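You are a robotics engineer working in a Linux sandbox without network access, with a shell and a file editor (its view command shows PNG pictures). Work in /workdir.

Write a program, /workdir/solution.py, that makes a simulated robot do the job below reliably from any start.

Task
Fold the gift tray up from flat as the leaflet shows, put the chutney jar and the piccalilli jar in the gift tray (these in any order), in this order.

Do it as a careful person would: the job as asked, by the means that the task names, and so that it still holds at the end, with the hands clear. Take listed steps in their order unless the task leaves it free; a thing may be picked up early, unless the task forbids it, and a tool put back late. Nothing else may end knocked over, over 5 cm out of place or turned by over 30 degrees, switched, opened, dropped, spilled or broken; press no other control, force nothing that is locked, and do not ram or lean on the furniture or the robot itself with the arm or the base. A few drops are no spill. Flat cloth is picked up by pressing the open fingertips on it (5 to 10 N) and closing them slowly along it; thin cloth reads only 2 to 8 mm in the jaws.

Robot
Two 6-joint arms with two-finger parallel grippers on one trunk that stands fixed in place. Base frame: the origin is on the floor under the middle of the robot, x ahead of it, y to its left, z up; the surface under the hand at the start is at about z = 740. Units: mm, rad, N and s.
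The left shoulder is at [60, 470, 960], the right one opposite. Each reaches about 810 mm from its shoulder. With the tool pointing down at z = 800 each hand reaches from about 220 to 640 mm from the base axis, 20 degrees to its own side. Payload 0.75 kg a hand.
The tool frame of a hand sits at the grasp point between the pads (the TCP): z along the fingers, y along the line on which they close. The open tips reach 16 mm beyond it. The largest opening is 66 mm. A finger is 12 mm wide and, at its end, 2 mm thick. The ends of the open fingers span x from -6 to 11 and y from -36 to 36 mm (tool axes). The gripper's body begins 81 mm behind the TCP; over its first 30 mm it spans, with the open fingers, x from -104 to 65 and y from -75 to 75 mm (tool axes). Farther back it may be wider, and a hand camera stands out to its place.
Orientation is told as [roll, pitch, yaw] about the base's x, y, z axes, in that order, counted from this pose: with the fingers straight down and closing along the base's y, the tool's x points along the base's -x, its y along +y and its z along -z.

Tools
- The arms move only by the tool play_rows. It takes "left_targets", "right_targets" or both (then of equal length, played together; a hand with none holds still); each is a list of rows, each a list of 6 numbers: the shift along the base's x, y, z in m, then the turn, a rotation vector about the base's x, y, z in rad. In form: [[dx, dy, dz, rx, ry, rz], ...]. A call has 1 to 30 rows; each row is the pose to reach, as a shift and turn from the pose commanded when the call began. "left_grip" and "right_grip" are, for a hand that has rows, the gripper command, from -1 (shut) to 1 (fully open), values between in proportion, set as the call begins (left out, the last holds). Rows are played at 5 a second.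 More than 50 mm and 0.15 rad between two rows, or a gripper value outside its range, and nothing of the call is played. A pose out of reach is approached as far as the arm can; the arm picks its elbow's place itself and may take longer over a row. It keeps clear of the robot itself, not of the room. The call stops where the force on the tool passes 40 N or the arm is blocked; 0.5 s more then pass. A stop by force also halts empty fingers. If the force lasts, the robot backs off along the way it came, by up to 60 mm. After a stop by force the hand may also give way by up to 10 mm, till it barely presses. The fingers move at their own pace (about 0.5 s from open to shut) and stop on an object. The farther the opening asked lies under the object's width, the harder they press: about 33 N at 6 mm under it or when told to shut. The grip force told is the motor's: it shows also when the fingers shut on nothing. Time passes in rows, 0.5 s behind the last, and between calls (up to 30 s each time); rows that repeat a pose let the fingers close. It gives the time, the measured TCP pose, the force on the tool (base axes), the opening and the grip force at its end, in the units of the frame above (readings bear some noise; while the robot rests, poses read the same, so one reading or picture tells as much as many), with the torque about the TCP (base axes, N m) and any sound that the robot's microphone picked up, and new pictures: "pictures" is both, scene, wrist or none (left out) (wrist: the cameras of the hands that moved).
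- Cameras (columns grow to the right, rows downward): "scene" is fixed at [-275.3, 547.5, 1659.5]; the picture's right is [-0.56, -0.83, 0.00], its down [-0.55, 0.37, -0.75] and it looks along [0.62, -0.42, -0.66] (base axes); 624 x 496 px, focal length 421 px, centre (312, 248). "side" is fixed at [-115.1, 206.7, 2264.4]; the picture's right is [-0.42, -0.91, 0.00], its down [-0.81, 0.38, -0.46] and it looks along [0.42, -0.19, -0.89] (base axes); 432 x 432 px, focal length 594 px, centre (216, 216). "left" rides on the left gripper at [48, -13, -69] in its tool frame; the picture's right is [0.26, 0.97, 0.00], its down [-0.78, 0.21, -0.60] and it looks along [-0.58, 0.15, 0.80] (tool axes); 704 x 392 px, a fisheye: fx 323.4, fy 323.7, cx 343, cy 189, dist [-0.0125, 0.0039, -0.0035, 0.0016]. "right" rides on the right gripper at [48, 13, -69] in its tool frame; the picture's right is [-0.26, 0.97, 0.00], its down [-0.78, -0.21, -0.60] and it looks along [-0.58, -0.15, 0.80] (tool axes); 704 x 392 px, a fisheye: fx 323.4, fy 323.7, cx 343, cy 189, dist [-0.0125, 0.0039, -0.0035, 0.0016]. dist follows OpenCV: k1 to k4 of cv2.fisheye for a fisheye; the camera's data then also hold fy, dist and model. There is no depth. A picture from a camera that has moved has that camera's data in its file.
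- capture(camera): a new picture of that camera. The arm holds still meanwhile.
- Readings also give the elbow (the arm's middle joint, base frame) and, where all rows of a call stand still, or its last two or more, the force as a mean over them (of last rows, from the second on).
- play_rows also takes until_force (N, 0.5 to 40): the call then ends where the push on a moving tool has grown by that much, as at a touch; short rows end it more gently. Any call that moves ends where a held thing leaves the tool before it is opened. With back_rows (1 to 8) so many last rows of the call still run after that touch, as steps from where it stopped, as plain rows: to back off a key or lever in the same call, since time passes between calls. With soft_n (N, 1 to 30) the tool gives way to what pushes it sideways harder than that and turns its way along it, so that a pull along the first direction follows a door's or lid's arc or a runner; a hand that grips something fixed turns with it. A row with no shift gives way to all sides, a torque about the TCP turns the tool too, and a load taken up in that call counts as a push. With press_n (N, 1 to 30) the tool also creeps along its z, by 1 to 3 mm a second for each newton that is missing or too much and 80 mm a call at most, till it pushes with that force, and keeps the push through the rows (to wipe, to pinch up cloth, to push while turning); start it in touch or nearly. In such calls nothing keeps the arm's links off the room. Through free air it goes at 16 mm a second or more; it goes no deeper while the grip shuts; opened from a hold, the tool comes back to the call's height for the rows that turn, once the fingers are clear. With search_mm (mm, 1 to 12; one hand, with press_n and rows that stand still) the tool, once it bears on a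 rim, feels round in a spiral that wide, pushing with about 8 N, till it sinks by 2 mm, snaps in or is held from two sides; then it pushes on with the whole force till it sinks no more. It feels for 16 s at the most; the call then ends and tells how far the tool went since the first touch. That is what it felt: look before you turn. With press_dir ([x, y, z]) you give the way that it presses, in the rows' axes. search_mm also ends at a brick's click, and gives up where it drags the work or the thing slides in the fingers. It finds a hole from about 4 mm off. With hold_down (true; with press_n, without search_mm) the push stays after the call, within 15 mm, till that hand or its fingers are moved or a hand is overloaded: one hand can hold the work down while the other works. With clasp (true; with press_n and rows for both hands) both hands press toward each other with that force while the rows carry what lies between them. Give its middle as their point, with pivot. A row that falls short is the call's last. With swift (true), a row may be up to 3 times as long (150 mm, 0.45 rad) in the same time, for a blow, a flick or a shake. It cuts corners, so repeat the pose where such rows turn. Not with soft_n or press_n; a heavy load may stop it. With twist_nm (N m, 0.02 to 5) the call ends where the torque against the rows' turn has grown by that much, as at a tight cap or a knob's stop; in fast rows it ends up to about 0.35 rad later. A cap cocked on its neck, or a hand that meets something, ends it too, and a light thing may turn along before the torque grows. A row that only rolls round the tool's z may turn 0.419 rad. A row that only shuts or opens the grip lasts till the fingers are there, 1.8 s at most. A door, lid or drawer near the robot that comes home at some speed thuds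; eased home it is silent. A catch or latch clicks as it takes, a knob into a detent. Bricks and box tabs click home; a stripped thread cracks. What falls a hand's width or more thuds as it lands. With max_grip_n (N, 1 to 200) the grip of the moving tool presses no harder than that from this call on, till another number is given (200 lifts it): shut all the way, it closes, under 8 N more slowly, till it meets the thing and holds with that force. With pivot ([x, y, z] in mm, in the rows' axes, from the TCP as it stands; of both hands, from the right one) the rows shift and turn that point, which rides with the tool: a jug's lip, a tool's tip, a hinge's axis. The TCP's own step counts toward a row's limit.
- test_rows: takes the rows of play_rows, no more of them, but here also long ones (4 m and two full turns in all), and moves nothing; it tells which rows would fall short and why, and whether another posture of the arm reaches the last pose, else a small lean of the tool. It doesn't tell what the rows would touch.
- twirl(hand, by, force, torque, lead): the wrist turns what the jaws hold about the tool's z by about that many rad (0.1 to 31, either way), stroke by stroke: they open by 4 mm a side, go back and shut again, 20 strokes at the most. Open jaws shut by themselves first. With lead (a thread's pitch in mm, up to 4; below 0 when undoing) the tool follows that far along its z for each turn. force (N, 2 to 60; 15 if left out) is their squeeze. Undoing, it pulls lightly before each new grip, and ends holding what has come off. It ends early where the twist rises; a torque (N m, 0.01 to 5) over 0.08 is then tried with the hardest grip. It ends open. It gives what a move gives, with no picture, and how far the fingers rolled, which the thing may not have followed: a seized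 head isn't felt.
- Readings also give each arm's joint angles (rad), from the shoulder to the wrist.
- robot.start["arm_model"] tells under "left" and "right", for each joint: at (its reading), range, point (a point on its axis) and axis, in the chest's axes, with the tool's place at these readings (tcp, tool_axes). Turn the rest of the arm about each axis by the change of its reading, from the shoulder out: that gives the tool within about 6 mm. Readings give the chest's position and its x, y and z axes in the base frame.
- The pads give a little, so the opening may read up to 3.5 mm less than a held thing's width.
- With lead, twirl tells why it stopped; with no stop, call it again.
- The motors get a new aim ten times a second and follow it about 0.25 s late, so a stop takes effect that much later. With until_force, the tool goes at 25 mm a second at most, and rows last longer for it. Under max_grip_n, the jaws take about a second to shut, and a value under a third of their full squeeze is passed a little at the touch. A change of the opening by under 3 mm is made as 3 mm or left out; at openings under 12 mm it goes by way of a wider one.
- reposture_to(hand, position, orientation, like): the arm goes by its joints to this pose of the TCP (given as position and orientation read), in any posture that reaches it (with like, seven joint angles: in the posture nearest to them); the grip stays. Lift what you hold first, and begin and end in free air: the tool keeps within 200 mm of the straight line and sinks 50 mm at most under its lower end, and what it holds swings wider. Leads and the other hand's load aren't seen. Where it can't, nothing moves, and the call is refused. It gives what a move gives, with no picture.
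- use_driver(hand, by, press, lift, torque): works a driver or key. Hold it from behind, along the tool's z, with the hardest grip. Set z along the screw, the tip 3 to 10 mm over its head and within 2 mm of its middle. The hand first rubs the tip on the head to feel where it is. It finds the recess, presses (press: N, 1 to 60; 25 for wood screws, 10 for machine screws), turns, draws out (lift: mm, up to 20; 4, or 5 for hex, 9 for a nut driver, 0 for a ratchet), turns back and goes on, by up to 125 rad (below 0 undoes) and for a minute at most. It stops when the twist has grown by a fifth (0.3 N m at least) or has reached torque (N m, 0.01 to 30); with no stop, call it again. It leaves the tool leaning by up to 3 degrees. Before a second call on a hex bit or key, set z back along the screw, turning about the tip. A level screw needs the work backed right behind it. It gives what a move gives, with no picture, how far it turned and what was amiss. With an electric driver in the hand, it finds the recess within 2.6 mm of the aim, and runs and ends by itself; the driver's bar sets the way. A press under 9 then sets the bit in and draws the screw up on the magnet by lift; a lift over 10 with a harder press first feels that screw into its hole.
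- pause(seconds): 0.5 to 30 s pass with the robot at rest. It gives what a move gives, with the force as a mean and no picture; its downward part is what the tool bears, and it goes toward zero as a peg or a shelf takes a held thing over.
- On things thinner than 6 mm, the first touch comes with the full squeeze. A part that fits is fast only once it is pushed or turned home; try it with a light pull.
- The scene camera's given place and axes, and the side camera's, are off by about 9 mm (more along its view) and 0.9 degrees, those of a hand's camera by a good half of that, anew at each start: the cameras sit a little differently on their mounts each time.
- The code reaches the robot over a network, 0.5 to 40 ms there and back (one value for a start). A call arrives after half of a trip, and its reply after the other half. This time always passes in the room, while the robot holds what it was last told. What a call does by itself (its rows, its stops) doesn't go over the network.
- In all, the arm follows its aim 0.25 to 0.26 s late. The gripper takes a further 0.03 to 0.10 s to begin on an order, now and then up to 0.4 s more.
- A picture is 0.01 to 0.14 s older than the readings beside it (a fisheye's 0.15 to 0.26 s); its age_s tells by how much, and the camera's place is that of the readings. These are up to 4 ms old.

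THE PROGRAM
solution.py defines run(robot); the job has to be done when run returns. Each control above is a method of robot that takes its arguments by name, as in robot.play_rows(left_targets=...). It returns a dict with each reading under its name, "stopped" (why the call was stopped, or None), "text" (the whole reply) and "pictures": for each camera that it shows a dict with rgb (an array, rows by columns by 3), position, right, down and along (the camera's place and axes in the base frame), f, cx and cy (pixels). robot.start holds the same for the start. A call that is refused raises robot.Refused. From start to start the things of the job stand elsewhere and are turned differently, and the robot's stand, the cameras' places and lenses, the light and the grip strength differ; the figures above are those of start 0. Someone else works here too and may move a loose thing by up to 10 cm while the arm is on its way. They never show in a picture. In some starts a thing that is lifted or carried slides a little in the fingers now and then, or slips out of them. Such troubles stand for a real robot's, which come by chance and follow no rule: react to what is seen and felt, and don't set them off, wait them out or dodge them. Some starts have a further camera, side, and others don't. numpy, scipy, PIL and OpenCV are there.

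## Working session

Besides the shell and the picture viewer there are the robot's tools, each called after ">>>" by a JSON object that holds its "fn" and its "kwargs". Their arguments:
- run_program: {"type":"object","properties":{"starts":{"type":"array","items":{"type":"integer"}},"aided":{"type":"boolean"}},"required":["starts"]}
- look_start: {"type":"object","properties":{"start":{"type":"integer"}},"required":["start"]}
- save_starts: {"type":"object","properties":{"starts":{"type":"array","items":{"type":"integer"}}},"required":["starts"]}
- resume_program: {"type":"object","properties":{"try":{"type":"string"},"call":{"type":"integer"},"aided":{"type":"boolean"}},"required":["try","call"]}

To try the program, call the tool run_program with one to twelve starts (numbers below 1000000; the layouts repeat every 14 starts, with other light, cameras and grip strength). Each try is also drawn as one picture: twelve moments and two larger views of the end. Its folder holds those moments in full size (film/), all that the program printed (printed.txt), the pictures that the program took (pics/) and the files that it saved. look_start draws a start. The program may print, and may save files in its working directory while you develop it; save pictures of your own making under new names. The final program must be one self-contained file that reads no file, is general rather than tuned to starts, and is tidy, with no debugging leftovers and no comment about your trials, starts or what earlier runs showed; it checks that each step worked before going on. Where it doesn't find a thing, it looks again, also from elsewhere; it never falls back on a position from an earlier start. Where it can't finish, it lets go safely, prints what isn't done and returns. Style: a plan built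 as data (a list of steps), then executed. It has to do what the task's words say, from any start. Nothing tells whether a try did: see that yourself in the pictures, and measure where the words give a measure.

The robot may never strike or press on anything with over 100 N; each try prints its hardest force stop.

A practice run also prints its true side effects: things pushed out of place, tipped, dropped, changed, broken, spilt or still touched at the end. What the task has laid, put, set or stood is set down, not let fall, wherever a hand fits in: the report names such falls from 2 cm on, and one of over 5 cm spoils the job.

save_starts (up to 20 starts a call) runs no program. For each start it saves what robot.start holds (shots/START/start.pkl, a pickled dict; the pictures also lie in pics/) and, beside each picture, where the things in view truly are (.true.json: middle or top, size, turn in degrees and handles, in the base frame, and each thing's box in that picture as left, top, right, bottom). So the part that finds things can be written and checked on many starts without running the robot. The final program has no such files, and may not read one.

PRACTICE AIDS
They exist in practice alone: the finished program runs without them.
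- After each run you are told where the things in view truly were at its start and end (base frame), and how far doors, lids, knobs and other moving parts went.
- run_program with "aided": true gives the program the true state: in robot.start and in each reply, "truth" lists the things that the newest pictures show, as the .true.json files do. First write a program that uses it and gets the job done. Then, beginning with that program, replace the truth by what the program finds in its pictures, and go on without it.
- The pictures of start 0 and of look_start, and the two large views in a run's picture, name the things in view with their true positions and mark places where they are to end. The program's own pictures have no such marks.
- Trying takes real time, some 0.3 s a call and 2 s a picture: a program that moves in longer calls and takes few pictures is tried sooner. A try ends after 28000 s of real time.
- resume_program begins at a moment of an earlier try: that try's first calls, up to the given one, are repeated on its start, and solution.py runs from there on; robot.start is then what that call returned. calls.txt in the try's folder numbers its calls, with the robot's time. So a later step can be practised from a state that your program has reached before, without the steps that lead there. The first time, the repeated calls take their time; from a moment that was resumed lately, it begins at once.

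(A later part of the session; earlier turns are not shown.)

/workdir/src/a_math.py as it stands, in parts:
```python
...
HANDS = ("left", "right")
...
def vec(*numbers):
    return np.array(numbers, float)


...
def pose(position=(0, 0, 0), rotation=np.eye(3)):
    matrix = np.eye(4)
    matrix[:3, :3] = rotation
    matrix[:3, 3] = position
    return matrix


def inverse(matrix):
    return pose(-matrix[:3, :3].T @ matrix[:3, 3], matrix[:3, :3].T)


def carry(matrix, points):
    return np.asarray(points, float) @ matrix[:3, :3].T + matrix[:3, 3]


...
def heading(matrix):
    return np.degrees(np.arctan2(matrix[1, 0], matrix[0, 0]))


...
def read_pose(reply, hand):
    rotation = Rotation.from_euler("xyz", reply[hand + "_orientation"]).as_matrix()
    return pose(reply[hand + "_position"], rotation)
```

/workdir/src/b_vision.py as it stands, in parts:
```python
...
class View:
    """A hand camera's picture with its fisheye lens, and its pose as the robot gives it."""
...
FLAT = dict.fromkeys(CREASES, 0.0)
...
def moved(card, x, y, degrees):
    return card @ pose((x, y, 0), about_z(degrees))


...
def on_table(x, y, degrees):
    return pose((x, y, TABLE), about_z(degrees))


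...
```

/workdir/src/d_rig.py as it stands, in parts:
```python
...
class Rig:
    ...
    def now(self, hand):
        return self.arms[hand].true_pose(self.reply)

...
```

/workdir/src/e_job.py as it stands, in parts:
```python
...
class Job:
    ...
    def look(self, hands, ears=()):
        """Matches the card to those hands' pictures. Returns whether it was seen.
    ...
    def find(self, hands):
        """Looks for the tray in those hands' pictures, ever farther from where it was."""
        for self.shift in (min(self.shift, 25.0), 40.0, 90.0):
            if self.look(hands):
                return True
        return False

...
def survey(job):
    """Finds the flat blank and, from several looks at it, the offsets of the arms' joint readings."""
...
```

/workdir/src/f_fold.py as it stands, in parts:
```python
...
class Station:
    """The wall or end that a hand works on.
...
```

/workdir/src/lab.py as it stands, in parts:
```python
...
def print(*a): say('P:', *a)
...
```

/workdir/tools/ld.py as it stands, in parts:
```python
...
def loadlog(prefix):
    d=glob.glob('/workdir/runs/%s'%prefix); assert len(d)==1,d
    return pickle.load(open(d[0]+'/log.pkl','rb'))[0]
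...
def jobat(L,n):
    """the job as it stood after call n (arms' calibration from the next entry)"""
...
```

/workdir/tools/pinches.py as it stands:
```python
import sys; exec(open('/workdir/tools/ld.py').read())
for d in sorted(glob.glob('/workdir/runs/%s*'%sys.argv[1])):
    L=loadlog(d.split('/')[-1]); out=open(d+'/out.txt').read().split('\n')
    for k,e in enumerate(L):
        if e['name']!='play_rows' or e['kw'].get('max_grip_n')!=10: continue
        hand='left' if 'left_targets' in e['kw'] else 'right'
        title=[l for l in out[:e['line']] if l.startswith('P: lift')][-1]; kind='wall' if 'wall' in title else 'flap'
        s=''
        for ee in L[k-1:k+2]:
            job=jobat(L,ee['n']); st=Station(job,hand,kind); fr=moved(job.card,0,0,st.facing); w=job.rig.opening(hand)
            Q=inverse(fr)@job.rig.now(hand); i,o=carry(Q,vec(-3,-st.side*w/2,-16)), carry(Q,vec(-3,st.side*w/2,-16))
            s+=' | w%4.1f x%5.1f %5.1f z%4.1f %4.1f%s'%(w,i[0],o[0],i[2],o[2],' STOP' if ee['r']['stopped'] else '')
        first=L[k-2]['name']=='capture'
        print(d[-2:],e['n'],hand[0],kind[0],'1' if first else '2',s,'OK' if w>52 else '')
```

```bash
cd /workdir; sed -n 1,156p src/f_fold.py; cat src/h_plan.py
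```

```text
# ----------------------------------------------------------------------------
# Folding. The left hand works on the wall or end that faces left, the right
# hand on the one that faces right, while the other hand holds the floor down.
# ----------------------------------------------------------------------------

# The card's x, y and heading for the work on it. A long wall is turned such that the hand
# pinches and pushes it across the arm, where the arm is softest.
WALL_PLACE = {"right": (360.0, 0.0, 28.0), "left": (360.0, 0.0, -28.0)}
ENDS_PLACE = (380.0, 0.0, 90.0)
NO_FORCE = (0, 0, 0)


def fingertip_at(point, rotation, side=0, opening=0.0):
    """The hand pose that has one fingertip (side 1 or -1), or the middle of both, at a point."""
    return pose(np.asarray(point, float) - rotation @ vec(-3, side * opening / 2, -16), rotation)


class Station:
    """The wall or end that a hand works on.

    Its x runs from the card's middle out through that wall or end, its y away from the
    robot, its z up from the table. The jaws close along x, and a tilt leans the hand outward.
    """

    def __init__(self, job, hand, kind):
        self.job, self.hand, self.side = job, hand, SIDE[hand]
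        quarter = 90 if kind == "wall" else 0
        self.sign = 1 if abs(wrap(heading(job.card) + quarter - 90 * self.side)) <= 90 else -1
        self.facing = quarter + 90 - 90 * self.sign

    def outer(self, x, y, z, tilt, opening=0.0, force=NO_FORCE):
        """The pose that has the outer fingertip there, pushing with that force."""
        return self._pose(self.hand, (x, y, z), tilt, opening, force)

    def inner(self, x, y, z, tilt, opening, force=NO_FORCE):
        return self._pose(self.hand, (x, y, z), tilt, -opening, force)

    def holder(self, x, y, z, push=0.0):
        """The pose that has the other hand's shut fingertips there, leaning out of the way."""
        return self._pose(OTHER[self.hand], (x, y, z), -18, 0.0, (0, 0, -push))

    def outer_tip(self):
        """Where the outer fingertip is now."""
        rig = self.job.rig
        here = inverse(moved(self.job.card, 0, 0, self.facing)) @ rig.now(self.hand)
        return carry(here, vec(-3, self.side * rig.opening(self.hand) / 2, -16)) * (1, -self.side, 1)

    def _pose(self, hand, point, tilt, opening, force):
        frame, mirror = moved(self.job.card, 0, 0, self.facing), vec(1, -self.side, 1)
        target = frame @ fingertip_at(point * mirror, about_y(tilt) @ about_z(-90 * self.side), self.side, opening)
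        return pressing(hand, target, frame[:3, :3] @ (force * mirror), carry(frame, point * mirror))

    def wall(self, y):
        """Seen from an end: the long wall on that side."""
        return "wall", -self.sign * self.side * y

    def ear(self, y):
        return "ear", self.sign, self.wall(y)[1]

    def end_creases(self):
        return [(kind, self.sign) for kind in ("end", "top", "flap")]

    def end_angles(self, *angles):
        return dict(zip(self.end_creases(), angles))

    def hold(self, x, y, look_from):
        """The other hand presses the floor down at x, y; then this one takes a last look."""
        rig, other = self.job.rig, OTHER[self.hand]
        rig.travel({other: self.holder(x, y, 85), self.hand: look_from}, grip={other: 0, self.hand: OPEN})
        rig.move({other: [self.holder(x, y, 14)]}, rest=0)
        rig.move({other: [self.holder(x, y, CARD), self.holder(x, y, CARD, 15)]}, pace=6)
        self.job.check(self.hand)

    def over_end(self):
        return self.outer(150, -45, 110, 25, OPEN)


def aside(hand):
    return mirrored(hand, 380, 200, 900, -85, 25)


def in_place(job, place, distance=12, degrees=6):
    return (np.linalg.norm(job.card[:2, 3] - place[:2]) < distance
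            and abs(wrap(heading(job.card) - place[2], 180)) < degrees)


def bring_tray(job, place):
    """Moves the tray toward the place: by a wall if one stands, else sliding it under the fingertips."""
    walls = [job.angles["wall", sign] for sign in (1, -1)]
    if max(walls) > 65:
        carry_tray(job, place)
    else:
        slide_blank(job, place, flat=max(walls) < 6)


def slide_blank(job, place, flat):
    """One stroke. Two hands far apart can also turn the blank; one hand in its middle only shifts it."""
    rig, start, push = job.rig, job.card[:2, 3], 8.0
    shift, spin = place[:2] - start, np.clip(wrap(place[2] - heading(job.card), 180), -48, 48)
    hands, apart = HANDS, 88

    def spot(hand, share):
        across = apart * SIDE[hand] * about_z(90 + spin * (share - 0.5))[:2, 0]
        return np.append(start + shift * share + across, TABLE + CARD)

    def tips(hand, share, lift=0, force=NO_FORCE):
        target = fingertip_at(spot(hand, share) + (0, 0, lift), about_z(-60 * SIDE[hand]) @ about_y(-18))
        return pressing(hand, target, force, spot(hand, share))

    def pull(hand, share):
        return 0.4 * push * unit(spot(hand, share + 0.01) - spot(hand, share)) - (0, 0, push)

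    shares = np.linspace(0, 1, 7)
    if not flat or min(reach_margin(hand, tips(hand, share)) for hand in hands for share in shares) < 6:
        hands, apart, spin = ["left" if start[1] > 0 else "right"], 0, 0
    rig.travel({hand: [tips(hand, 0, 60), tips(hand, 0, 12)] if hand in hands else aside(hand) for hand in HANDS},
               grip=dict.fromkeys(hands, 0))
    job.shift = 25.0
    rig.move({hand: [tips(hand, 0), tips(hand, 0, 0, (0, 0, -push))] for hand in hands}, pace=8, rest=0)
    rig.move({hand: [tips(hand, share, 0, pull(hand, share)) for share in shares] for hand in hands}, pace=14)
    job.card, job.shift = on_table(*place[:2], heading(job.card) + spin), 12.0
    rig.rise(hands, 40)


def carry_tray(job, place):
    """Takes the tray by the middle of a standing wall and moves it just over the table."""
    rig = job.rig

    def way(hand, sign, lean, half_turn):
        angle = np.radians(job.angles["wall", sign])
        spot = vec(WALL_HINGE + 30 * np.cos(angle), 0, 25)
        grasp = pose(rotation=about_z(90 * sign)) @ fingertip_at(spot, about_z(-90 * SIDE[hand]) @ about_y(lean))
        goal = on_table(*place[:2], place[2] + half_turn)
        return [card @ grasp for card in [job.card] + straight(job.card, goal, 8)], goal

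    def ease(choice):
        poses, goal = way(*choice)
        return (min(25, *(reach_margin(choice[0], shifted(at, 0, 0, z)) for at in poses for z in (0, 60)))
                - 0.3 * abs(choice[2]) - 0.1 * abs(wrap(heading(goal) - heading(job.card))))

    standing = [sign for sign in (1, -1) if job.angles["wall", sign] > 65]
    choice = max(product(HANDS, standing, (0, 20, -20), (0, 180)), key=ease)
    hand = choice[0]
    rig.travel({hand: shifted(way(*choice)[0][0], 0, 0, 60), OTHER[hand]: aside(OTHER[hand])}, grip={hand: 44})
    poses, goal = way(*choice)
    rig.move({hand: [poses[0]]}, pace=15)
    rig.grip(hand, 0, rest=3)
    job.shift = 60.0
    rig.move({hand: [shifted(at, 0, 0, 3) for at in poses[1:]] + poses[-1:]}, pace=15, rest=2)
    job.card, job.shift = goal, 8.0
    rig.grip(hand, 30, rest=1)
    rig.rise([hand], 65)




# ----------------------------------------------------------------------------
# The plan
# ----------------------------------------------------------------------------

# A step's action is repeated, `tries` times at most, till `done` holds. Both get the job and
# the step's `given` values. With a `place`, the tray is first brought back there if it has strayed.
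Step = namedtuple("Step", "title action done given place tries", defaults=((), None, 3))


def for_both_hands(title, action, done, *given, **more):
    return [Step(f"{title} on the {hand}", action, done, (hand, *given), **more) for hand in ("right", "left")]


def for_both_jars(title, action, done, **more):
    return [Step(title.format(name), action, done, (number,), **more) for number, name in enumerate(("left", "right"))]


PLAN = [
    Step("find the flat tray", survey, lambda job: job.card is not None),
    Step("find the jars", find_jars, lambda job: len(job.jars) == 2, tries=2),
    *for_both_jars("clear the {} jar out of the way", park_jar, jar_is_handy, tries=4),
    *[step for hand, place in WALL_PLACE.items() for step in (
        Step(f"turn a long wall to the {hand} hand", bring_tray, in_place, (place,), tries=7),
        Step(f"lift the edge of the long wall on the {hand}", crack_crease, edge_lifted, (hand, "wall"), place, 10),
        Step(f"raise the long wall on the {hand}", raise_wall, wall_stands, (hand,), place))],
    Step("turn the tray's ends to the hands", bring_tray, in_place, (ENDS_PLACE,), tries=4),
    *for_both_hands("lift the edge of the flap", crack_crease, edge_lifted, "flap", place=ENDS_PLACE, tries=8),
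    *for_both_hands("fold in the ears", fold_ears, lambda job, hand: not open_ears(job, hand), place=ENDS_PLACE),
    Step("square the long walls", square_walls, lambda job, hand: walls_square(job), ("left",), ENDS_PLACE),
    *for_both_hands("lift the end", lift_end, end_lifted, place=ENDS_PLACE),
    *for_both_hands("roll over and lock the end", close_end, end_closed, place=ENDS_PLACE),
    *for_both_jars("put the {} jar in the tray", pack_jar, jar_in_tray, place=ENDS_PLACE, tries=4),
]


def way_out(hand, here):
    """Back along the fingers and up; where the arm is too short for that, the hand comes upright meanwhile."""
    tilt = rotvec(here[:3, :3] @ about_z(-heading(here)))
    for share in (0, 0.3, 0.6, 1):
        back = pose(here[:3, 3], turn(-share * tilt) @ here[:3, :3]) @ pose((0, 0, 40))
        way = [back, shifted(back, 0, 0, max(0, TABLE + 130 - back[2, 3]))]
        if min(reach_margin(hand, at) for at in way) > 3:
            break
    return way


def let_go(job):
    """Eases the jaws of each hand that is down at the work, and draws it back."""
    rig = job.rig
    for _, hand in product(range(3), HANDS):
        if rig.now(hand)[2, 3] < TABLE + 115:
            with suppress(Trouble):
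                rig.move({hand: [shifted(rig.now(hand), 0, 0, 2)]})
                rig.grip(hand, min(rig.opening(hand) + 10, OPEN))
                rig.move({hand: way_out(hand, rig.now(hand))}, pace=15, rest=0)


def attempt(job, action, *given):
    """Tries an action once, then looks at the tray."""
    try:
        action(job, *given)
    except Trouble as trouble:
        print(f"  {trouble}")
        let_go(job)
    if job.card is not None:
        job.inspect()


def carry_out(job, step):
    for _ in range(step.tries):
        if step.done(job, *step.given):
            return True
        print(step.title)
        for _ in range(3):
            if step.place and not in_place(job, step.place, 22, 12):
                attempt(job, bring_tray, step.place)
        attempt(job, step.action, *step.given)
    return step.done(job, *step.given)


def run(robot):
    job, left = Job(robot), list(PLAN)
    try:
        while left and carry_out(job, left[0]):
            left.pop(0)
    except (Trouble, robot.Refused) as trouble:
        print(f"  {trouble}")
        with suppress(robot.Refused):
            let_go(job)
    print("Not done: " + "; ".join(step.title for step in left) if left else "The tray is folded and holds both jars.")
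```

```bash
cd /workdir; ls runs/054_start146* ; sed -n 36,56p runs/054_start146*/calls.txt | cut -c1-420; cat runs/054_start146*/printed.txt | head -40
```

```text
calls.txt
film
film.png
pics
printed.txt
solution.py
36 83.3 s play_rows
37 85.3 s play_rows
38 88.5 s play_rows
39 88.5 s capture
40 91.1 s play_rows
41 92.9 s play_rows
42 95.2 s play_rows
43 97.2 s play_rows
44 100.4 s play_rows
45 100.4 s capture
46 103.0 s play_rows
47 104.8 s play_rows
48 107.3 s play_rows
49 109.3 s play_rows
50 112.1 s play_rows
51 112.1 s capture
52 114.7 s play_rows
53 116.5 s play_rows
54 118.8 s play_rows
55 120.7 s play_rows
56 123.5 s play_rows
find the flat tray
find the jars
clear the left jar out of the way
turn a long wall to the right hand
turn a long wall to the right hand
turn a long wall to the right hand
lift the edge of the long wall on the right
lift the edge of the long wall on the right
lift the edge of the long wall on the right
lift the edge of the long wall on the right
lift the edge of the long wall on the right
lift the edge of the long wall on the right
lift the edge of the long wall on the right
lift the edge of the long wall on the right
lift the edge of the long wall on the right
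lift the edge of the long wall on the right
Not done: lift the edge of the long wall on the right; raise the long wall on the right; turn a long wall to the left hand; lift the edge of the long wall on the left; raise the long wall on the left; turn the tray's ends to the hands; lift the edge of the flap on the right; lift the edge of the flap on the left; fold in the ears on the right; fold in the ears on the left; square the long walls; lift the end on the right; lift the end on the left; roll over and lock the end on the right; roll over and lock the end on the left; put the left jar in the tray; put the right jar in the tray
```

```bash
cd /workdir; cat src/d_rig.py
```

```text
# ----------------------------------------------------------------------------
# Moving and looking. Poses given to the rig are true ones: it makes up for the
# offsets of the joint readings, the joints' friction and the arm's droop.
# ----------------------------------------------------------------------------

OPEN = 66.0
FULL_GRIP = 200
ROW_LIMITS = 48, 0.145  # mm and rad
JOINT_SLACK = vec(2.7, 11.5, 7, 2, 3, 0) / 1000  # how far each joint trails its aim


class Trouble(Exception):
    """Something did not go as planned."""


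class Slipped(Trouble):
    """What a hand held has left it."""


class Arm:
    def __init__(self, hand, reply):
        self.hand = hand
        self.offsets = np.zeros(6)  # true joint angles less the readings
        self.droop = vec(-4, 0, -2.5)  # outward, sideways, up
        self.sag = np.radians([0, 1.3, 0])  # and the turn about these ways
        self.mount = None
        self.restart(reply)
        if np.linalg.norm(rotvec(self.command[:3, :3])) < 0.06:  # it has sagged from a level command
            self.command = pose(self.command[:3, 3])

    def restart(self, reply):
        """After a stop the robot's command is the pose that it reads."""
        self.command = read_pose(reply, self.hand)
        self.joints, self.lag = joints_for(self.hand, self.command), np.zeros(6)

    def aim(self):
        return chain(self.hand, self.joints + self.offsets)[0]

    def true_pose(self, reply):
        return chain(self.hand, joints_for(self.hand, read_pose(reply, self.hand)) + self.offsets)[0]

    def lead(self, target):
        """The next command, such that the hand comes to the target."""
        joints = joints_for(self.hand, target) - self.offsets
        self.lag = np.clip(self.lag + 5 * (joints - self.joints), -JOINT_SLACK, JOINT_SLACK)
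        self.joints = joints
        ahead, waist = chain(self.hand, joints + self.lag)[0], turn([0, 0, joints[0]])
        return pose(ahead[:3, 3] - waist @ self.droop, turn(-waist @ self.sag) @ ahead[:3, :3])

    def learn_droop(self, reply):
        reached, meant = read_pose(reply, self.hand), chain(self.hand, self.joints)[0]
        waist = turn([0, 0, self.joints[0]])
        self.droop = self.droop + 0.7 * np.clip(waist.T @ (reached - meant)[:3, 3], -6, 6)
        self.sag = self.sag + 0.7 * np.clip(waist.T @ rotvec(reached[:3, :3] @ meant[:3, :3].T), -0.03, 0.03)


def row_count(start, end, pace, spin=0.13):
    angle = np.linalg.norm(rotvec(end[:3, :3] @ start[:3, :3].T))
    return int(np.ceil(max(np.linalg.norm(end[:3, 3] - start[:3, 3]) / pace, angle / spin, 1e-3)))


def straight(start, end, count):
    spin = rotvec(end[:3, :3] @ start[:3, :3].T)
    return [pose(start[:3, 3] + (end[:3, 3] - start[:3, 3]) * share, turn(spin * share) @ start[:3, :3])
            for share in np.arange(1, count + 1) / count]


def in_step(paths, *limits):
    """Cuts {hand: [start, poses...]} into rows within the limits, such that the hands pass their poses together."""
    rows = {hand: path[:1] for hand, path in paths.items()}
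    for index in range(1, max(map(len, paths.values()))):
        goals = {hand: path[min(index, len(path) - 1)] for hand, path in paths.items()}
        count = max(row_count(rows[hand][-1], goals[hand], *limits) for hand in paths)
        for hand in paths:
            rows[hand] += straight(rows[hand][-1], goals[hand], count)
    return {hand: path[1:] for hand, path in rows.items()}


def swing(hand, start, end):
    """Poses from start to end on which the joints turn evenly and the hand's height does too."""
    first, last = joints_for(hand, start), joints_for(hand, end)
    count = int(np.ceil(np.abs(last - first).max() / 0.04)) + 1
    fine = []
    for share in np.arange(1, count + 1) / count:
        here = chain(hand, first + (last - first) * share)[0]
        fine.append(pose(start[:3, 3] + (end[:3, 3] - start[:3, 3]) * share, here[:3, :3]))
    kept = [start]
    for here, following in zip(fine, fine[1:]):
        if row_count(kept[-1], following, 28) > 1:
            kept.append(here)
    return kept[1:] + [end]


class Rig:
    def __init__(self, robot):
        self.robot, self.reply = robot, robot.start
        self.arms = {hand: Arm(hand, self.reply) for hand in HANDS}
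        self.clicks = 0

    def note(self, reply):
        self.reply = reply
        self.clicks += str(reply.get("heard")).count("click")

    def now(self, hand):
        return self.arms[hand].true_pose(self.reply)

    def aim(self, hand):
        return self.arms[hand].aim()

    def opening(self, hand):
        return self.reply[hand + "_gripper_width"]

    def move(self, paths, pace=28, rest=1, grip=None, pictures=None, **options):
        """Plays {hand: [poses]} together at `pace` mm a row, then `rest` still rows.

        grip is {hand: opening in mm}. A move that is stopped raises Trouble.
        """
        aims = in_step({hand: [self.aim(hand), *path] for hand, path in paths.items()}, pace)
        for hand, rows in aims.items():
            if min(reach_margin(hand, row) for row in rows) < min(0, reach_margin(hand, self.aim(hand)) - 2):
                raise Trouble(f"the {hand} hand cannot reach there")
        commands = in_step({hand: [self.arms[hand].command, *map(self.arms[hand].lead, rows + rows[-1:] * rest)]
                            for hand, rows in aims.items()}, *ROW_LIMITS)
        options.update({hand + "_grip": 2 * opening / OPEN - 1 for hand, opening in (grip or {}).items()})
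        total = len(commands[hand])
        for first in range(0, total, 30):
            if pictures and first + 30 >= total:
                options["pictures"] = pictures
            self.play({hand: rows[first:first + 30] for hand, rows in commands.items()}, **options)

    def play(self, commands, **options):
        for hand, rows in commands.items():
            begin = self.arms[hand].command
            options[hand + "_targets"] = [[*((row[:3, 3] - begin[:3, 3]) / 1000).tolist(),
                                           *rotvec(row[:3, :3] @ begin[:3, :3].T).tolist()] for row in rows]
        self.note(self.robot.play_rows(**options))
        for hand, rows in commands.items():
            self.arms[hand].command = rows[-1]
        stop = self.reply["stopped"] or ("out of reach" if "out of reach" in self.reply["text"] else None)
        if stop:
            for arm in self.arms.values():
                arm.restart(self.reply)
            raise (Slipped if "left the tool" in stop else Trouble)(stop)

    def travel(self, goals, **options):
        """Takes hands through free air to {hand: pose or [poses]}."""
        paths = {}
        for hand, goal in goals.items():
            stations = [self.aim(hand)] + (goal if isinstance(goal, list) else [goal])
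            paths[hand] = [row for leg in zip(stations, stations[1:]) for row in swing(hand, *leg)]
        self.move(paths, **options)
        for hand in goals:
            self.arms[hand].learn_droop(self.reply)

    def grip(self, hand, opening, force=FULL_GRIP, rest=2):
        self.move({hand: [self.aim(hand)]}, grip={hand: opening}, max_grip_n=force, rest=rest)
        return self.opening(hand)

    def rise(self, hands, height=75):
        """Takes the push off the hands, and lifts them straight up."""
        self.move({hand: [shifted(self.now(hand), 0, 0, z) for z in (0, 15, height)] for hand in hands},
                  pace=20, rest=0)

    def wait(self, seconds):
        self.note(self.robot.pause(seconds=seconds))

    def view(self, hand):
        """A picture of that hand's camera, placed where it truly is, with the grippers masked."""
        arm = self.arms[hand]
        pictures = self.reply.get("pictures") or {}
        view = View(pictures.get(hand) or self.robot.capture(camera=hand)["pictures"][hand])
        given = inverse(read_pose(self.reply, hand)) @ view.pose
        if arm.mount is None:
            arm.mount = calibrate_mount(view, given, self.opening(hand))
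        view.mount = given if arm.mount is None else arm.mount
        view.pose = self.now(hand) @ view.mount
        for which in HANDS:
            parts = [on_finger(part, side, self.opening(which))
                     for part in (FINGER_BLADE, FINGER_HEEL) for side in (1, -1)]
            if which != hand:
                parts += [np.array(list(product(*box.T))) for box in BODY_BOXES]
            for part in parts:
                view.cover(carry(inverse(view.pose) @ self.now(which), part), 3)
        return view


def solve_offsets(sightings, card):
    """The joint offsets of both arms, the card's pose, and how ill they fit, from sightings of the still card.

    A sighting is (hand, joint readings, the card in the hand frame, its covariance).
    """
    spread = np.tile(np.radians([1.2, 1.2, 1.5, 3.5, 3.5, 3.5]), 2)
    roughness = np.diag(np.concatenate([[0.7] * 3, np.radians([0.3] * 3)]) ** 2)

    def misses(values):
        offsets = dict(zip(HANDS, (values[:12] * spread).reshape(2, 6)))
        place, result = on_table(*values[12:]), [values[:12]]
        for hand, joints, seen, covariance in sightings:
            here = chain(hand, joints + offsets[hand])[0]
            miss = unnudge(inverse(here @ seen) @ place)
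            result.append(np.linalg.solve(np.linalg.cholesky(covariance + roughness), miss))
            result.append((here[:3, 3] - chain(hand, joints)[0][:3, 3]) / 12)
        return np.concatenate(result)

    first = np.concatenate([np.zeros(12), card[:2, 3], [heading(card)]])
    values = least_squares(misses, least_squares(misses, first).x, loss="soft_l1", f_scale=2).x
    return (dict(zip(HANDS, (values[:12] * spread).reshape(2, 6))), on_table(*values[12:]),
            np.sqrt(np.mean(misses(values) ** 2)))
```

```bash
cd /workdir; cat src/e_job.py; cat src/lab.py; cat tools/ld.py | head -60
```

```text
# ----------------------------------------------------------------------------
# What is known of the tray and the jars, and looking at the tray
# ----------------------------------------------------------------------------

BOTH_OPEN = dict.fromkeys(HANDS, OPEN)

# Where the hands go to look at the tray, one after another till it is found: x, y to the hand's side, z, yaw.
LOOKOUTS = ((375, 165, 905, -65), (400, 200, 950, -50), (400, 230, 1020, -90), (290, 170, 1000, -25))

# Further looks at the flat blank, to bring each joint into play: shift from the blank, z, yaw, tilt, roll.
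STANCES = ((-10, 130, 850, -60, 15, 0), (0, 110, 835, -85, 40, 0), (-40, 115, 835, -90, 45, 90))


def mirrored(hand, x, y, z, yaw, tilt=0):
    """A pose given for the left hand, or its mirror image for the right one."""
    return pose((x, y * SIDE[hand], z), about_z(yaw * SIDE[hand]) @ about_y(-tilt))


class Job:
    def __init__(self, robot):
        self.rig = Rig(robot)
        self.card, self.angles = None, dict(FLAT)
        self.shift = 5.0  # how far the card may have moved since it was last seen
        self.doubts = {}  # how far creases may be off their angles
        self.tabs_home = {1: 0, -1: 0}
        # The tilt that has one fingertip on the card and the other on the table.
        self.lean = {(hand, kind): tilt for hand in HANDS for kind, tilt in (("wall", 2.1), ("flap", 1.6))}
        self.jars = []  # their places
        self.unseen = set()  # the jars that were not seen since they were last handled

    def expect(self, angles, spread):
        self.angles.update(angles)
        self.doubts.update(dict.fromkeys(angles, spread))

    def look(self, hands, ears=()):
        """Matches the card to those hands' pictures. Returns whether it was seen.

        An ear that is folded in has no part in the outline. The given ones are sought by their rims,
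        and with two pictures so are those in doubt.
        """
        views = [self.rig.view(hand) for hand in hands]
        card, angles = match_roughly(views, self.card, self.angles, self.doubts, self.shift)
        free = {**{name: 2.5 for name in CREASES if abs(angles[name]) > 3}, **self.doubts}
        fit = Fit(views, card, angles, free, 4.0)
        if fit.count < (80 if len(views) > 1 else 20) or fit.share < 0.6:
            return False
        self.card, self.angles, self.shift = fit.card, fit.angles, 5.0
        self.doubts = {name: doubt for name, doubt in fit.doubt.items() if doubt > 3}
        for ear in ears or [name for name in self.doubts if name[0] == "ear" and len(views) > 1]:
            angle = ear_angle(views, fit.cards, fit.angles, ear)
            if angle is not None:
                self.angles[ear] = angle
                self.doubts.pop(ear, None)
        return True

    def check(self, hand, ears=()):
        """A close look with the hand that is at work."""
        if not self.look([hand], ears):
            raise Trouble("the tray is not as it was last seen")

    def find(self, hands):
        """Looks for the tray in those hands' pictures, ever farther from where it was."""
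        for self.shift in (min(self.shift, 25.0), 40.0, 90.0):
            if self.look(hands):
                return True
        return False

    def inspect(self):
        """Looks at the tray with both hands; where it is not found, from elsewhere."""
        for lookout in LOOKOUTS:
            self.rig.travel({hand: mirrored(hand, *lookout) for hand in HANDS},
                            grip=BOTH_OPEN, max_grip_n=FULL_GRIP, pictures="wrist")
            if self.find(HANDS):
                return
            self.doubts = {name: 2 * self.doubts.get(name, 5) for name in CREASES if abs(self.angles[name]) > 3}
        raise Trouble("the tray is not in sight")


def survey(job):
    """Finds the flat blank and, from several looks at it, the offsets of the arms' joint readings."""
    rig = job.rig
    for lookout in LOOKOUTS[1:]:
        rig.travel({hand: mirrored(hand, *lookout) for hand in HANDS}, grip=BOTH_OPEN, pictures="wrist")
        card, match = search_blank([rig.view(hand) for hand in HANDS])
        if match > 0.45:
            break
    else:
        raise Trouble("the flat tray is not in sight")
    x, y = np.clip(card[:2, 3], (380, -50), (420, 50))
    sightings = []
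    for stance in (None, *STANCES):
        if stance:
            dx, dy, z, yaw, tilt, roll = stance
            rig.travel({hand: shifted(mirrored(hand, dx, dy, z, yaw, tilt), x, y, 0) @ pose(rotation=about_z(roll * s))
                        for hand, s in SIDE.items()}, pictures="wrist")
        for hand in HANDS:
            fit = Fit([rig.view(hand)], card, FLAT, {}, 0.01, (25, 25, 15, 4, 4, 6), (40, 25, 15, 8, 5, 3, 2))
            if fit.count >= 50 and fit.share > 0.7:
                sightings.append((hand, joints_for(hand, read_pose(rig.reply, hand)),
                                  inverse(rig.now(hand)) @ fit.cards[0], fit.covariance))
        offsets, card, misfit = solve_offsets(sightings, card)
        for hand in HANDS:
            rig.arms[hand].offsets = offsets[hand]
    if misfit > 1.5 or any(sum(sighting[0] == hand for sighting in sightings) < 3 for hand in HANDS):
        raise Trouble("the looks at the flat tray do not agree")
    job.card = card

# ---- development harness (not part of the final program) ----
import pickle, base64, traceback, builtins, time as _time
np.set_printoptions(precision=1, suppress=True, linewidth=220)
Ry, Rz = about_y, about_z
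LOG, MARKS, OUT = [], [], []
def say(*a): OUT.append(' '.join(str(x) for x in a))
def print(*a): say('P:', *a)
class Spy:
    def __init__(s, robot, n): s.robot, s.n, s.start, s.Refused, s.job, s.T, s.fresh = robot, n, robot.start, robot.Refused, None, {}, {}
    def __getattr__(s, name):
        f = getattr(s.robot, name)
        def call(**kw):
            r = f(**kw); s.n += 1
            if name != 'capture': s.fresh = {}
            new = {t['name'].replace('gift tray ', ''): t for t in r.get('truth') or []} if r.get('pictures') else {}
            s.T.update(new); s.fresh.update(new)
            if r.get('heard'): say('   heard', s.n, r['heard'])
            keep = {k: v for k, v in r.items() if k != 'pictures'}
            keep['pictures'] = {c: {**p, 'rgb': cv2.imencode('.png', np.asarray(p['rgb']))[1]} for c, p in (r.get('pictures') or {}).items()}
            LOG.append(dict(n=s.n, name=name, kw=kw, r=keep, state=snapshot(s.job), line=len(OUT)))
            return r
        return call
def snapshot(job):
    return pickle.dumps(({k: v for k, v in job.__dict__.items() if k != 'rig'}, {h: a.__dict__ for h, a in job.rig.arms.items()},
                         {k: v for k, v in job.rig.reply.items() if k not in ('pictures', 'truth', 'arm_model')}))
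def mark(job, tag):
    MARKS.append((tag, job.rig.robot.n, snapshot(job))); say('##', tag, 'call', job.rig.robot.n, 't=%.0f' % job.rig.reply['time'])
_Job = Job
def Job(robot):
    R = globals().get('RESUME')
    spy = Spy(robot, R[1] if R else 0); job = _Job(spy); spy.job = job
    if R:
        a, b, c = pickle.loads(base64.b64decode(R[2])); job.__dict__.update(a); job.rig.reply = c
        for h in HANDS: job.rig.arms[h].__dict__.update(b[h])
    return job
SHORT = {'front wall': 'W-', 'back wall': 'W+', 'left front ear': 'e--', 'left back ear': 'e-+', 'right front ear': 'e+-', 'right back ear': 'e++',
         'left outer wall': 'E-', 'right outer wall': 'E+', 'left wall top': 'T-', 'right wall top': 'T+', 'left inner wall': 'F-', 'right inner wall': 'F+'}
def true_state(job):
    """truth in the job's frame: (card pose, angles)"""
    T = job.rig.robot.T; g = T['gift tray']; P = on_table(g['centre'][0], g['centre'][1], g['yaw'])
    if not hasattr(job, 'flip'):
        job.flip = 1 if abs(wrap(heading(job.card) - g['yaw'])) < 90 else -1
        job.bridge = job.card @ inverse(P @ pose((0, 0, 0), Rz(90 - 90 * job.flip)))
    sg = {'+': job.flip, '-': -job.flip}; kinds = {'W': 'wall', 'e': 'ear', 'E': 'end', 'T': 'top', 'F': 'flap'}
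    angles = {(kinds[k[0]], *[sg[c] for c in k[1:]]): T[n]['now'] for n, k in SHORT.items() if n in T}
    return job.bridge @ P @ pose((0, 0, 0), Rz(90 - 90 * job.flip)), angles
def short(n): return {'wall': 'W', 'ear': 'e', 'end': 'E', 'top': 'T', 'flap': 'F'}[n[0]] + ''.join('+' if v > 0 else '-' for v in n[1:])
def brief(angles, est=None):
    return ' '.join('%s=%.0f%s' % (short(n), a, '(%+.0f)' % (est[n] - a) if est and abs(est[n] - a) > 2.5 else '') for n, a in sorted(angles.items()) if abs(a) > 1.5 or est and abs(est[n] - a) > 2.5)
def peek(job, tag=''):
    spy = job.rig.robot; spy.capture(camera='scene')
    if 'gift tray' not in spy.T: return
    P, A = true_state(job)
    say('   T', spy.n, tag, P[:2, 3], '%.0f' % heading(P), brief(A)); return P, A
_look, _Fit, FITS = _Job.look, Fit, []
def Fit(*a, **k): FITS[:] = [_Fit(*a, **k)]; return FITS[0]
Fit._outline = _Fit._outline
def look(job, hands, ears=()):
    ok = _look(job, hands, ears); f = FITS[0]; spy = job.rig.robot; head = '   L%d %s %s %d %.2f' % (spy.n, ''.join(h[0] for h in hands), 'ok' if ok else 'FAIL', f.count, f.share)
    if 'gift tray' in spy.T:
        P, A = true_state(job); d = unnudge(inverse(P) @ f.card)[[0, 1, 5]] * (1, 1, 57.3)
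        say(head, '(%.0f %.0f %.0f)' % (*P[:2, 3], heading(P)), 'err', d, brief(A, job.angles) if len(hands) > 1 or not ok or ears else '')
    else: say(head, '(%.0f %.0f %.0f)' % (*job.card[:2, 3], heading(job.card)), brief(job.angles) if len(hands) > 1 else '')
    return ok
_Job.look = look
_solve = solve_offsets
def solve_offsets(s, c):
    r = _solve(s, c); say('   offsets', len(s), 'misfit %.2f' % r[2]); return r
_find = find_lids
def find_lids(view, *a, **k):
    r = _find(view, *a, **k); J = [t['centre'] for n, t in SPY[0].fresh.items() if n.endswith(' jar')]
    say('   lids%d' % SPY[0].n, *['(%.0f %.0f %.2f%s)' % (*l, ''.join(' err %.0f %.0f' % (l[0] - c[0], l[1] - c[1]) for c in J if np.hypot(l[0] - c[0], l[1] - c[1]) < 30)) for l in r if l[2] > .25], 'true', *['%.0f,%.0f,%.0f' % tuple(c) for c in J]); return r
SPY = []
_carry_out = carry_out
def carry_out(job, step):
    SPY[:] = [job.rig.robot]; i = [s.title for s in PLAN].index(step.title); R = globals().get('RESUME')
    if R and i < int(R[0]): return True
    if i >= globals().get('STOP', 99): return False
    if i == 1: job.card is None or 'gift tray' not in job.rig.robot.T or true_state(job)
    mark(job, str(i)); return _carry_out(job, step)
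_run = run
def run(robot):
    try: _run(robot)
    except Exception: say(traceback.format_exc())
    finally:
        builtins.print(OUT[-1].strip().split('\n')[-1][:90])
        pickle.dump((LOG, MARKS), open('log.pkl', 'wb')); open('out.txt', 'w').write('\n'.join(OUT) + '\n')
def hand_gap(A, wa, B, wb):
    best = 1e9
    for (P, w, Q, v) in ((A, wa, B, wb), (B, wb, A, wa)):
        p = carry(inverse(Q), gripper_points(P, w))[:, None]
        best = min(best, np.linalg.norm(np.maximum(np.maximum(BODY_BOXES[:, 0] - p, p - BODY_BOXES[:, 1]), 0), axis=-1).min())
    return min(best, np.linalg.norm(gripper_points(A, wa)[-56:, None] - gripper_points(B, wb)[None, -56:], axis=-1).min())
_move = Rig.move
def _checked(self, paths, *a, **kw):
    n = max(map(len, paths.values())); w = {h: (kw.get('grip') or {}).get(h, self.opening(h)) for h in HANDS}
    at = lambda h, i: paths[h][min(i, len(paths[h]) - 1)] if h in paths else self.aim(h)
    g = min(hand_gap(at('left', i), w['left'], at('right', i), w['right']) for i in range(n))
    if g < 12: say('  !! hands %.0f mm apart in call' % g, self.robot.n + 1)
    return _move(self, paths, *a, **kw)
Rig.move = _checked
import pickle,glob,sys,json,time
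for f in sorted(glob.glob('/workdir/src/[a-k]_*.py')): exec(open(f).read())
np.set_printoptions(precision=1,suppress=True,linewidth=200)
def loadlog(prefix):
    d=glob.glob('/workdir/runs/%s'%prefix); assert len(d)==1,d
    return pickle.load(open(d[0]+'/log.pkl','rb'))[0]
class FakeRobot:
    Refused=Exception
    def __init__(s,r): s.start=r
def jobat(L,n):
    """the job as it stood after call n (arms' calibration from the next entry)"""
    i=[e['n'] for e in L].index(n); e=L[i]; r=dict(e['r'])
    r['pictures']={c:{**p,'rgb':cv2.imdecode(p['rgb'],1)} for c,p in r['pictures'].items()}
    j=i
    while 'left_position' not in L[j]['r']: j-=1
    r={**L[j]['r'],**r}
    a,b,c=pickle.loads(e['state']); job=Job(FakeRobot(r)); job.__dict__.update(a)
    for h in HANDS: job.rig.arms[h].__dict__.update(b[h])
    return job
def wire(view,im,P,pts,col=(0,255,255),sc=1):
    for a,b in pts:
        q=carry(inverse(view.pose)@P,np.array(a)+(np.array(b,float)-a)*np.linspace(0,1,8)[:,None])
        if (q[:,2]>1).all(): cv2.polylines(im,[np.clip(((view.project(q)+.5)*sc-.5)*8,-1e5,1e5).astype(np.int32)],False,col,1,cv2.LINE_AA,3)
def boxedges(lo,hi):
    c=[(x,y,z) for x in(lo[0],hi[0]) for y in(lo[1],hi[1]) for z in(lo[2],hi[2])]
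    return [(a,b) for a in c for b in c if a<b and sum(u!=v for u,v in zip(a,b))==1]
def pic(view,sc=1,gamma=1):
    im=(255*(view.rgb/255)**gamma).astype(np.uint8)
    return cv2.resize(im,None,fx=sc,fy=sc,interpolation=cv2.INTER_CUBIC)
def drawcard(view,card,angles,fit=None,sc=1,im=None):
    im=pic(view,sc) if im is None else im
    for n,P in panel_poses(angles).items():
        o=np.c_[PANELS[n][3],np.ones(len(PANELS[n][3]))]; wire(view,im,card@P,list(zip(o,np.roll(o,-1,0))),sc=sc)
    if fit is not None and hasattr(fit,'shown'):
        for p in fit.shown[1]: cv2.circle(im,tuple(((p+.5)*sc).astype(int)),2,(0,255,0),-1)
    return im
def sheet(ims,cols,f='/workdir/view/a.png'):
    h=max(i.shape[0] for i in ims);w=max(i.shape[1] for i in ims)
    M=np.zeros((h*((len(ims)+cols-1)//cols),w*cols,3),np.uint8)
    for k,i in enumerate(ims): M[(k//cols)*h:(k//cols)*h+i.shape[0],(k%cols)*w:(k%cols)*w+i.shape[1]]=i
    cv2.imwrite(f,M[:,:,::-1])
```

```bash
cd /workdir; ls -d runs/05[4-9]* runs/06* 2>/dev/null; cat exp/k9.py; ls runs/054_start146/pics | sed -n 1,60p | tr '\n' ' '; cat runs/054_start146/pics/039_right.json 2>/dev/null; for d in runs/05[6-9]*; do echo $d; ls $d; cat $d/printed.txt | head; done
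```

```text
runs/054_start138
runs/054_start139
runs/054_start140
runs/054_start141
runs/054_start142
runs/054_start143
runs/054_start144
runs/054_start145
runs/054_start146
runs/054_start147
runs/054_start148
runs/054_start149
runs/055_start146
runs/056_start146
runs/057_start146
def run(robot):
    job = Job(robot); rig = job.rig; rig.reply = robot.start; spy = rig.robot
    spy.capture(camera='right'); spy.capture(camera='scene')
    g = spy.T['gift tray']; job.card = on_table(g['centre'][0] + 2.5, g['centre'][1] - 2.5, g['yaw'])
    st = Station(job, 'right', 'wall'); fr = moved(job.card, 0, 0, st.facing); w = rig.opening('right')
    Q = inverse(fr) @ rig.now('right')
    builtins.print(w, carry(Q, vec(-3, -st.side * w / 2, -16)), carry(Q, vec(-3, st.side * w / 2, -16)), robot.start['right_contact_force'], robot.start['right_grasp_force'], g['centre'], g['yaw'])
000_left.json 000_left.png 000_right.json 000_right.png 000_scene.json 000_scene.png 000_side.json 000_side.png 001_left.json 001_left.png 001_right.json 001_right.png 002_left.json 002_left.png 002_right.json 002_right.png 004_left.json 004_left.png 004_right.json 004_right.png 005_left.json 005_left.png 005_right.json 005_right.png 007_left.json 007_left.png 007_right.json 007_right.png 008_left.json 008_left.png 008_right.json 008_right.png 010_left.json 010_left.png 010_right.json 010_right.png 011_left.json 011_left.png 011_right.json 011_right.png 014_left.json 014_left.png 016_left.json 016_left.png 028_left.json 028_left.png 029_left.json 029_left.png 029_right.json 029_right.png 036_left.json 036_left.png 036_right.json 036_right.png 042_left.json 042_left.png 042_right.json 042_right.png 049_left.json 049_left.png runs/056_start146
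calls.txt
film
film.png
pics
printed.txt
solution.py
48.6 [ 53.1 -26.8   2.4] [101.7 -25.3   1.8] [-0.6, -0.4, 18.6] 1.4 [364.0, -5.0, 741.0] 24.0
runs/057_start146
calls.txt
film
film.png
pics
printed.txt
solution.py
47.6 [ 46.8 -25.9   2.4] [ 94.4 -24.4   1.9] [-0.4, 1.7, 16.6] 1.1 [366.0, -6.0, 741.0] 24.0
```

```bash
cd /workdir; ls runs/054_start146/pics/*.png | xargs -n1 basename | tr '\n' ' '; echo; cat runs/054_start146/pics/049_left.json; echo; cat runs/054_start146/pics/000_right.json; grep -n "def read_pose" -A6 src/*.py; grep -n "class View" -A22 src/b_vision.py; cat runs/054_start146/calls.txt | awk '{printf "%s:%s:%s ", $1,$2,substr($4,1,1)}'
```

```text
000_left.png 000_right.png 000_scene.png 000_side.png 001_left.png 001_right.png 002_left.png 002_right.png 004_left.png 004_right.png 005_left.png 005_right.png 007_left.png 007_right.png 008_left.png 008_right.png 010_left.png 010_right.png 011_left.png 011_right.png 014_left.png 016_left.png 028_left.png 029_left.png 029_right.png 036_left.png 036_right.png 042_left.png 042_right.png 049_left.png 049_right.png 052_right.png 057_left.png 057_right.png 060_right.png 065_left.png 065_right.png 067_right.png 072_left.png 072_right.png 075_right.png 080_left.png 080_right.png 082_right.png 087_left.png 087_right.png 090_right.png 094_left.png 094_right.png 097_right.png 102_left.png 102_right.png 104_right.png 109_left.png 109_right.png 111_right.png 117_left.png 117_right.png 120_right.png 125_left.png 125_right.png 
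{"position": [343.3, 202.1, 971.1], "right": [0.7587, 0.6482, -0.0652], "down": [0.5473, -0.5799, 0.6035], "along": [0.3533, -0.4935, -0.7947], "f": 323.4, "cx": 343.0, "cy": 189.0, "fy": 323.7, "dist": [-0.0125, 0.0039, -0.0035, 0.0016], "model": "fisheye", "age_s": 0.226}
{"position": [328.0, -169.1, 1077.2], "right": [0.2525, 0.9675, -0.0126], "down": [0.7831, -0.1966, 0.59], "along": [0.5684, -0.1588, -0.8073], "f": 323.4, "cx": 343.0, "cy": 189.0, "fy": 323.7, "dist": [-0.0125, 0.0039, -0.0035, 0.0016], "model": "fisheye", "age_s": 0.227}src/a_math.py:91:def read_pose(reply, hand):
src/a_math.py-92-    rotation = Rotation.from_euler("xyz", reply[hand + "_orientation"]).as_matrix()
src/a_math.py-93-    return pose(reply[hand + "_position"], rotation)
src/a_math.py-94-
9:class View:
10-    """A hand camera's picture with its fisheye lens, and its pose as the robot gives it."""
11-
12-    def __init__(self, picture):
13-        self.rgb = np.asarray(picture["rgb"]).astype(np.float32)
14-        self.red = self.rgb[..., 0]
15-        self.pale = (self.rgb[..., 1] + 1) / (self.red + 2)  # low on the red card
16-        self.tone = np.log(self.rgb + 12)
17-        self.focal = vec(picture["f"], picture["fy"])
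18-        self.centre = vec(picture["cx"], picture["cy"])
19-        self.dist = picture["dist"]
20-        axes = np.array([picture[k] for k in ("right", "down", "along")], float).T
21-        self.pose = pose(picture["position"], Rotation.from_matrix(axes).as_matrix())
22-        self.usable = np.ones(self.red.shape, np.uint8)
23-
24-    def _bent(self, angle):
25-        k, a = self.dist, angle * angle
26-        return angle * (1 + a * (k[0] + a * (k[1] + a * (k[2] + a * k[3]))))
27-
28-    def project(self, points):
29-        """Pixels of points given in the camera's axes."""
30-        radius = np.hypot(points[..., 0], points[..., 1]) + 1e-9
31-        angle = np.minimum(np.arctan2(radius, points[..., 2]), 1.5)
1:2.6:p 2:5.4:p 3:7.7:p 4:12.4:p 5:16.2:p 6:20.4:p 7:24.7:p 8:29.3:p 9:31.7:p 10:31.7:c 11:33.3:p 12:33.3:c 13:36.5:p 14:39.4:p 15:40.2:p 16:42.9:p 17:44.6:p 18:46.2:p 19:47.5:p 20:49.0:p 21:49.0:c 22:53.2:p 23:57.0:p 24:58.5:p 25:61.9:p 26:63.4:p 27:65.4:p 28:68.2:p 29:69.5:p 30:71.9:p 31:73.4:p 32:75.3:p 33:78.1:p 34:79.5:p 35:81.8:p 36:83.3:p 37:85.3:p 38:88.5:p 39:88.5:c 40:91.1:p 41:92.9:p 42:95.2:p 43:97.2:p 44:100.4:p 45:100.4:c 46:103.0:p 47:104.8:p 48:107.3:p 49:109.3:p 50:112.1:p 51:112.1:c 52:114.7:p 53:116.5:p 54:118.8:p 55:120.7:p 56:123.5:p 57:123.6:c 58:126.2:p 59:128.0:p 60:130.4:p 61:132.4:p 62:135.2:p 63:135.2:c 64:137.8:p 65:139.9:p 66:142.2:p 67:144.2:p 68:147.0:p 69:147.0:c 70:149.6:p 71:151.3:p 72:153.7:p 73:155.6:p 74:158.6:p 75:158.7:c 76:161.3:p 77:163.0:p 78:165.3:p 79:167.3:p 80:170.1:p 81:170.1:c 82:172.7:p 83:174.4:p 84:176.7:p 85:178.7:p 86:181.4:p 87:181.4:c 88:184.0:p 89:185.7:p 90:187.8:p 91:190.0:p 92:191.9:p 93:194.7:p 94:194.8:c 95:197.3:p 96:199.1:p 97:201.7:p 98:204.1:p 99:206.0:p 
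```

```bash
cd /workdir; cat > /tmp/rep.py <<'E'
exec(open('/workdir/tools/ld.py').read())
from PIL import Image
D='/workdir/runs/054_start146/pics/'
L=loadlog('055_start146')
def P(n,h):
    j=json.load(open(D+'%03d_%s.json'%(n,h))); j['rgb']=np.array(Image.open(D+'%03d_%s.png'%(n,h)).convert('RGB')); return j
e=L[0]['r']
given={h:inverse(read_pose(e,h))@View({**e['pictures'][h],'rgb':cv2.imdecode(e['pictures'][h]['rgb'],1)}).pose for h in HANDS}
def reply(n,hands=HANDS,base=None):
    r=dict(base or e); r['pictures']={}; r['stopped']=None
    for h in hands:
        p=P(n,h); H=View(p).pose@inverse(given[h]); r['pictures'][h]=p
        r[h+'_position']=H[:3,3].tolist(); r[h+'_orientation']=Rotation.from_matrix(H[:3,:3]).as_euler('xyz').tolist()
    return r
class R:
    Refused=Exception
    def __init__(s): s.start=reply(0); s.q=[1,2,4,5]
    def play_rows(s,**k): return reply(s.q.pop(0))
job=Job(R()); survey(job)
hov=[x['n'] for x in L if x['name']=='play_rows' and x['kw'].get('max_grip_n')==10]
dev=jobat(L,hov[0])
for h in HANDS: print(h,'run',np.degrees(job.rig.arms[h].offsets).round(2).tolist(),'dev',np.degrees(dev.rig.arms[h].offsets).round(2).tolist())
def tips(j,w):
    st=Station(j,'right','wall'); fr=moved(j.card,0,0,st.facing); Q=inverse(fr)@j.rig.now('right')
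    return carry(Q,vec(-3,-st.side*w/2,-16)),carry(Q,vec(-3,st.side*w/2,-16))
for j,name in((job,'run'),(dev,'dev')):
  j.card=on_table(366,-7,24); j.angles=dict(FLAT); j.doubts={}
  for a,b in((49,52),(57,60),(65,67),(72,75),(80,82),(87,90),(94,97),(102,104),(109,111),(117,120)):
    j.rig.reply=reply(a); j.shift=12; ok=j.find(HANDS); c=j.card.copy()
    j.rig.reply=reply(b,['right'],j.rig.reply); ok2=j.look(['right']); i,o=tips(j,66)
    print(name,ok,ok2,c[:2,3],'%.1f'%heading(c),j.card[:2,3],'%.1f'%heading(j.card),'hover',i,o,'dz %.2f'%(i[2]-o[2]))
E
python3 /tmp/rep.py; python3 tools/pinches.py 055
```

```text
left run [-1.3, 0.45, -1.05, 4.27, 0.8, -2.4] dev [-1.3, 0.57, -1.21, 4.22, 0.86, -2.41]
right run [1.05, 0.18, -0.29, -2.21, -1.7, 3.38] dev [0.92, 0.21, -0.27, -2.16, -1.71, 3.13]
run True True [368.8  -2.8] 23.9 [366.4  -1.3] 23.8 hover [ 48.9 -25.6  25.5] [114.9 -26.   23.3] dz 2.17
run True True [369.3  -2.2] 24.0 [367.9  -0.9] 23.8 hover [ 47.3 -26.9  23.3] [113.3 -26.7  21.5] dz 1.83
run True True [369.8  -2.1] 24.2 [367.5  -0.9] 24.0 hover [ 48.8 -25.6  26.1] [114.8 -25.6  24.6] dz 1.55
run True True [369.9  -3.6] 24.2 [367.8  -2. ] 24.2 hover [ 46.6 -26.8  24.6] [112.6 -26.5  22.2] dz 2.32
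run True True [369.   -4.6] 24.6 [368.   -2.9] 24.4 hover [ 49.4 -24.1  25.3] [115.3 -24.1  23.9] dz 1.41
run True True [370.5  -5.5] 24.4 [368.4  -3.7] 24.3 hover [ 47.8 -28.2  27. ] [113.8 -28.1  25.4] dz 1.62
run True True [371.8  -5.8] 24.6 [369.8  -3.8] 24.6 hover [ 47.9 -26.9  21.6] [113.9 -26.5  20.1] dz 1.53
run True True [372.3  -7.2] 24.7 [369.4  -5.7] 24.6 hover [ 48.5 -25.9  24.9] [114.5 -25.4  23.5] dz 1.36
run True True [372.5  -7.2] 24.8 [370.7  -5.3] 24.6 hover [ 45.7 -25.9  25.1] [111.6 -25.8  23.1] dz 1.98
run True True [372.9  -4.8] 24.9 [371.1  -3.6] 24.8 hover [ 45.  -26.3  26.8] [111.  -26.1  24.5] dz 2.33
dev True True [368.9  -3.4] 23.9 [366.8  -2. ] 23.9 hover [ 49.  -25.5  25.2] [114.9 -25.9  23. ] dz 2.20
dev True True [369.4  -2.8] 24.0 [368.2  -1.6] 23.9 hover [ 47.3 -26.8  23.1] [113.3 -26.5  21.2] dz 1.87
dev True True [369.8  -2.6] 24.3 [367.8  -1.7] 24.1 hover [ 48.9 -25.4  25.8] [114.8 -25.4  24.2] dz 1.58
dev True True [370.   -4.1] 24.3 [368.   -2.7] 24.2 hover [ 46.6 -26.6  24.3] [112.6 -26.3  21.9] dz 2.36
dev True True [369.1  -5.2] 24.7 [368.3  -3.6] 24.4 hover [ 49.4 -24.   25. ] [115.4 -23.9  23.6] dz 1.45
dev True True [370.6  -6. ] 24.5 [368.7  -4.4] 24.4 hover [ 47.8 -28.   26.7] [113.8 -28.   25.1] dz 1.65
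dev True True [371.9  -6.4] 24.7 [369.9  -4.6] 24.7 hover [ 48.  -26.6  21.3] [114.  -26.1  19.8] dz 1.57
dev True True [372.4  -7.7] 24.8 [369.7  -6.5] 24.7 hover [ 48.6 -25.7  24.6] [114.5 -25.1  23.2] dz 1.39
dev True True [372.6  -7.7] 24.9 [371.1  -6. ] 24.7 hover [ 45.7 -25.8  24.8] [111.7 -25.7  22.8] dz 2.02
dev True True [373.   -5.3] 25.0 [371.4  -4.3] 24.9 hover [ 45.1 -26.2  26.5] [111.1 -25.9  24.1] dz 2.37
46 46 r w 1  | w66.0 x 45.8 111.8 z 2.2  0.9 | w62.2 x 46.2 108.4 z 2.5  0.9 | w44.2 x 46.8  84.2 z 2.9 26.6 
46 53 r w 1  | w66.0 x 44.6 110.6 z 2.6  1.3 | w62.6 x 45.8 108.4 z 2.6  0.5 | w56.4 x 48.2  95.3 z 3.0 33.9 OK
```

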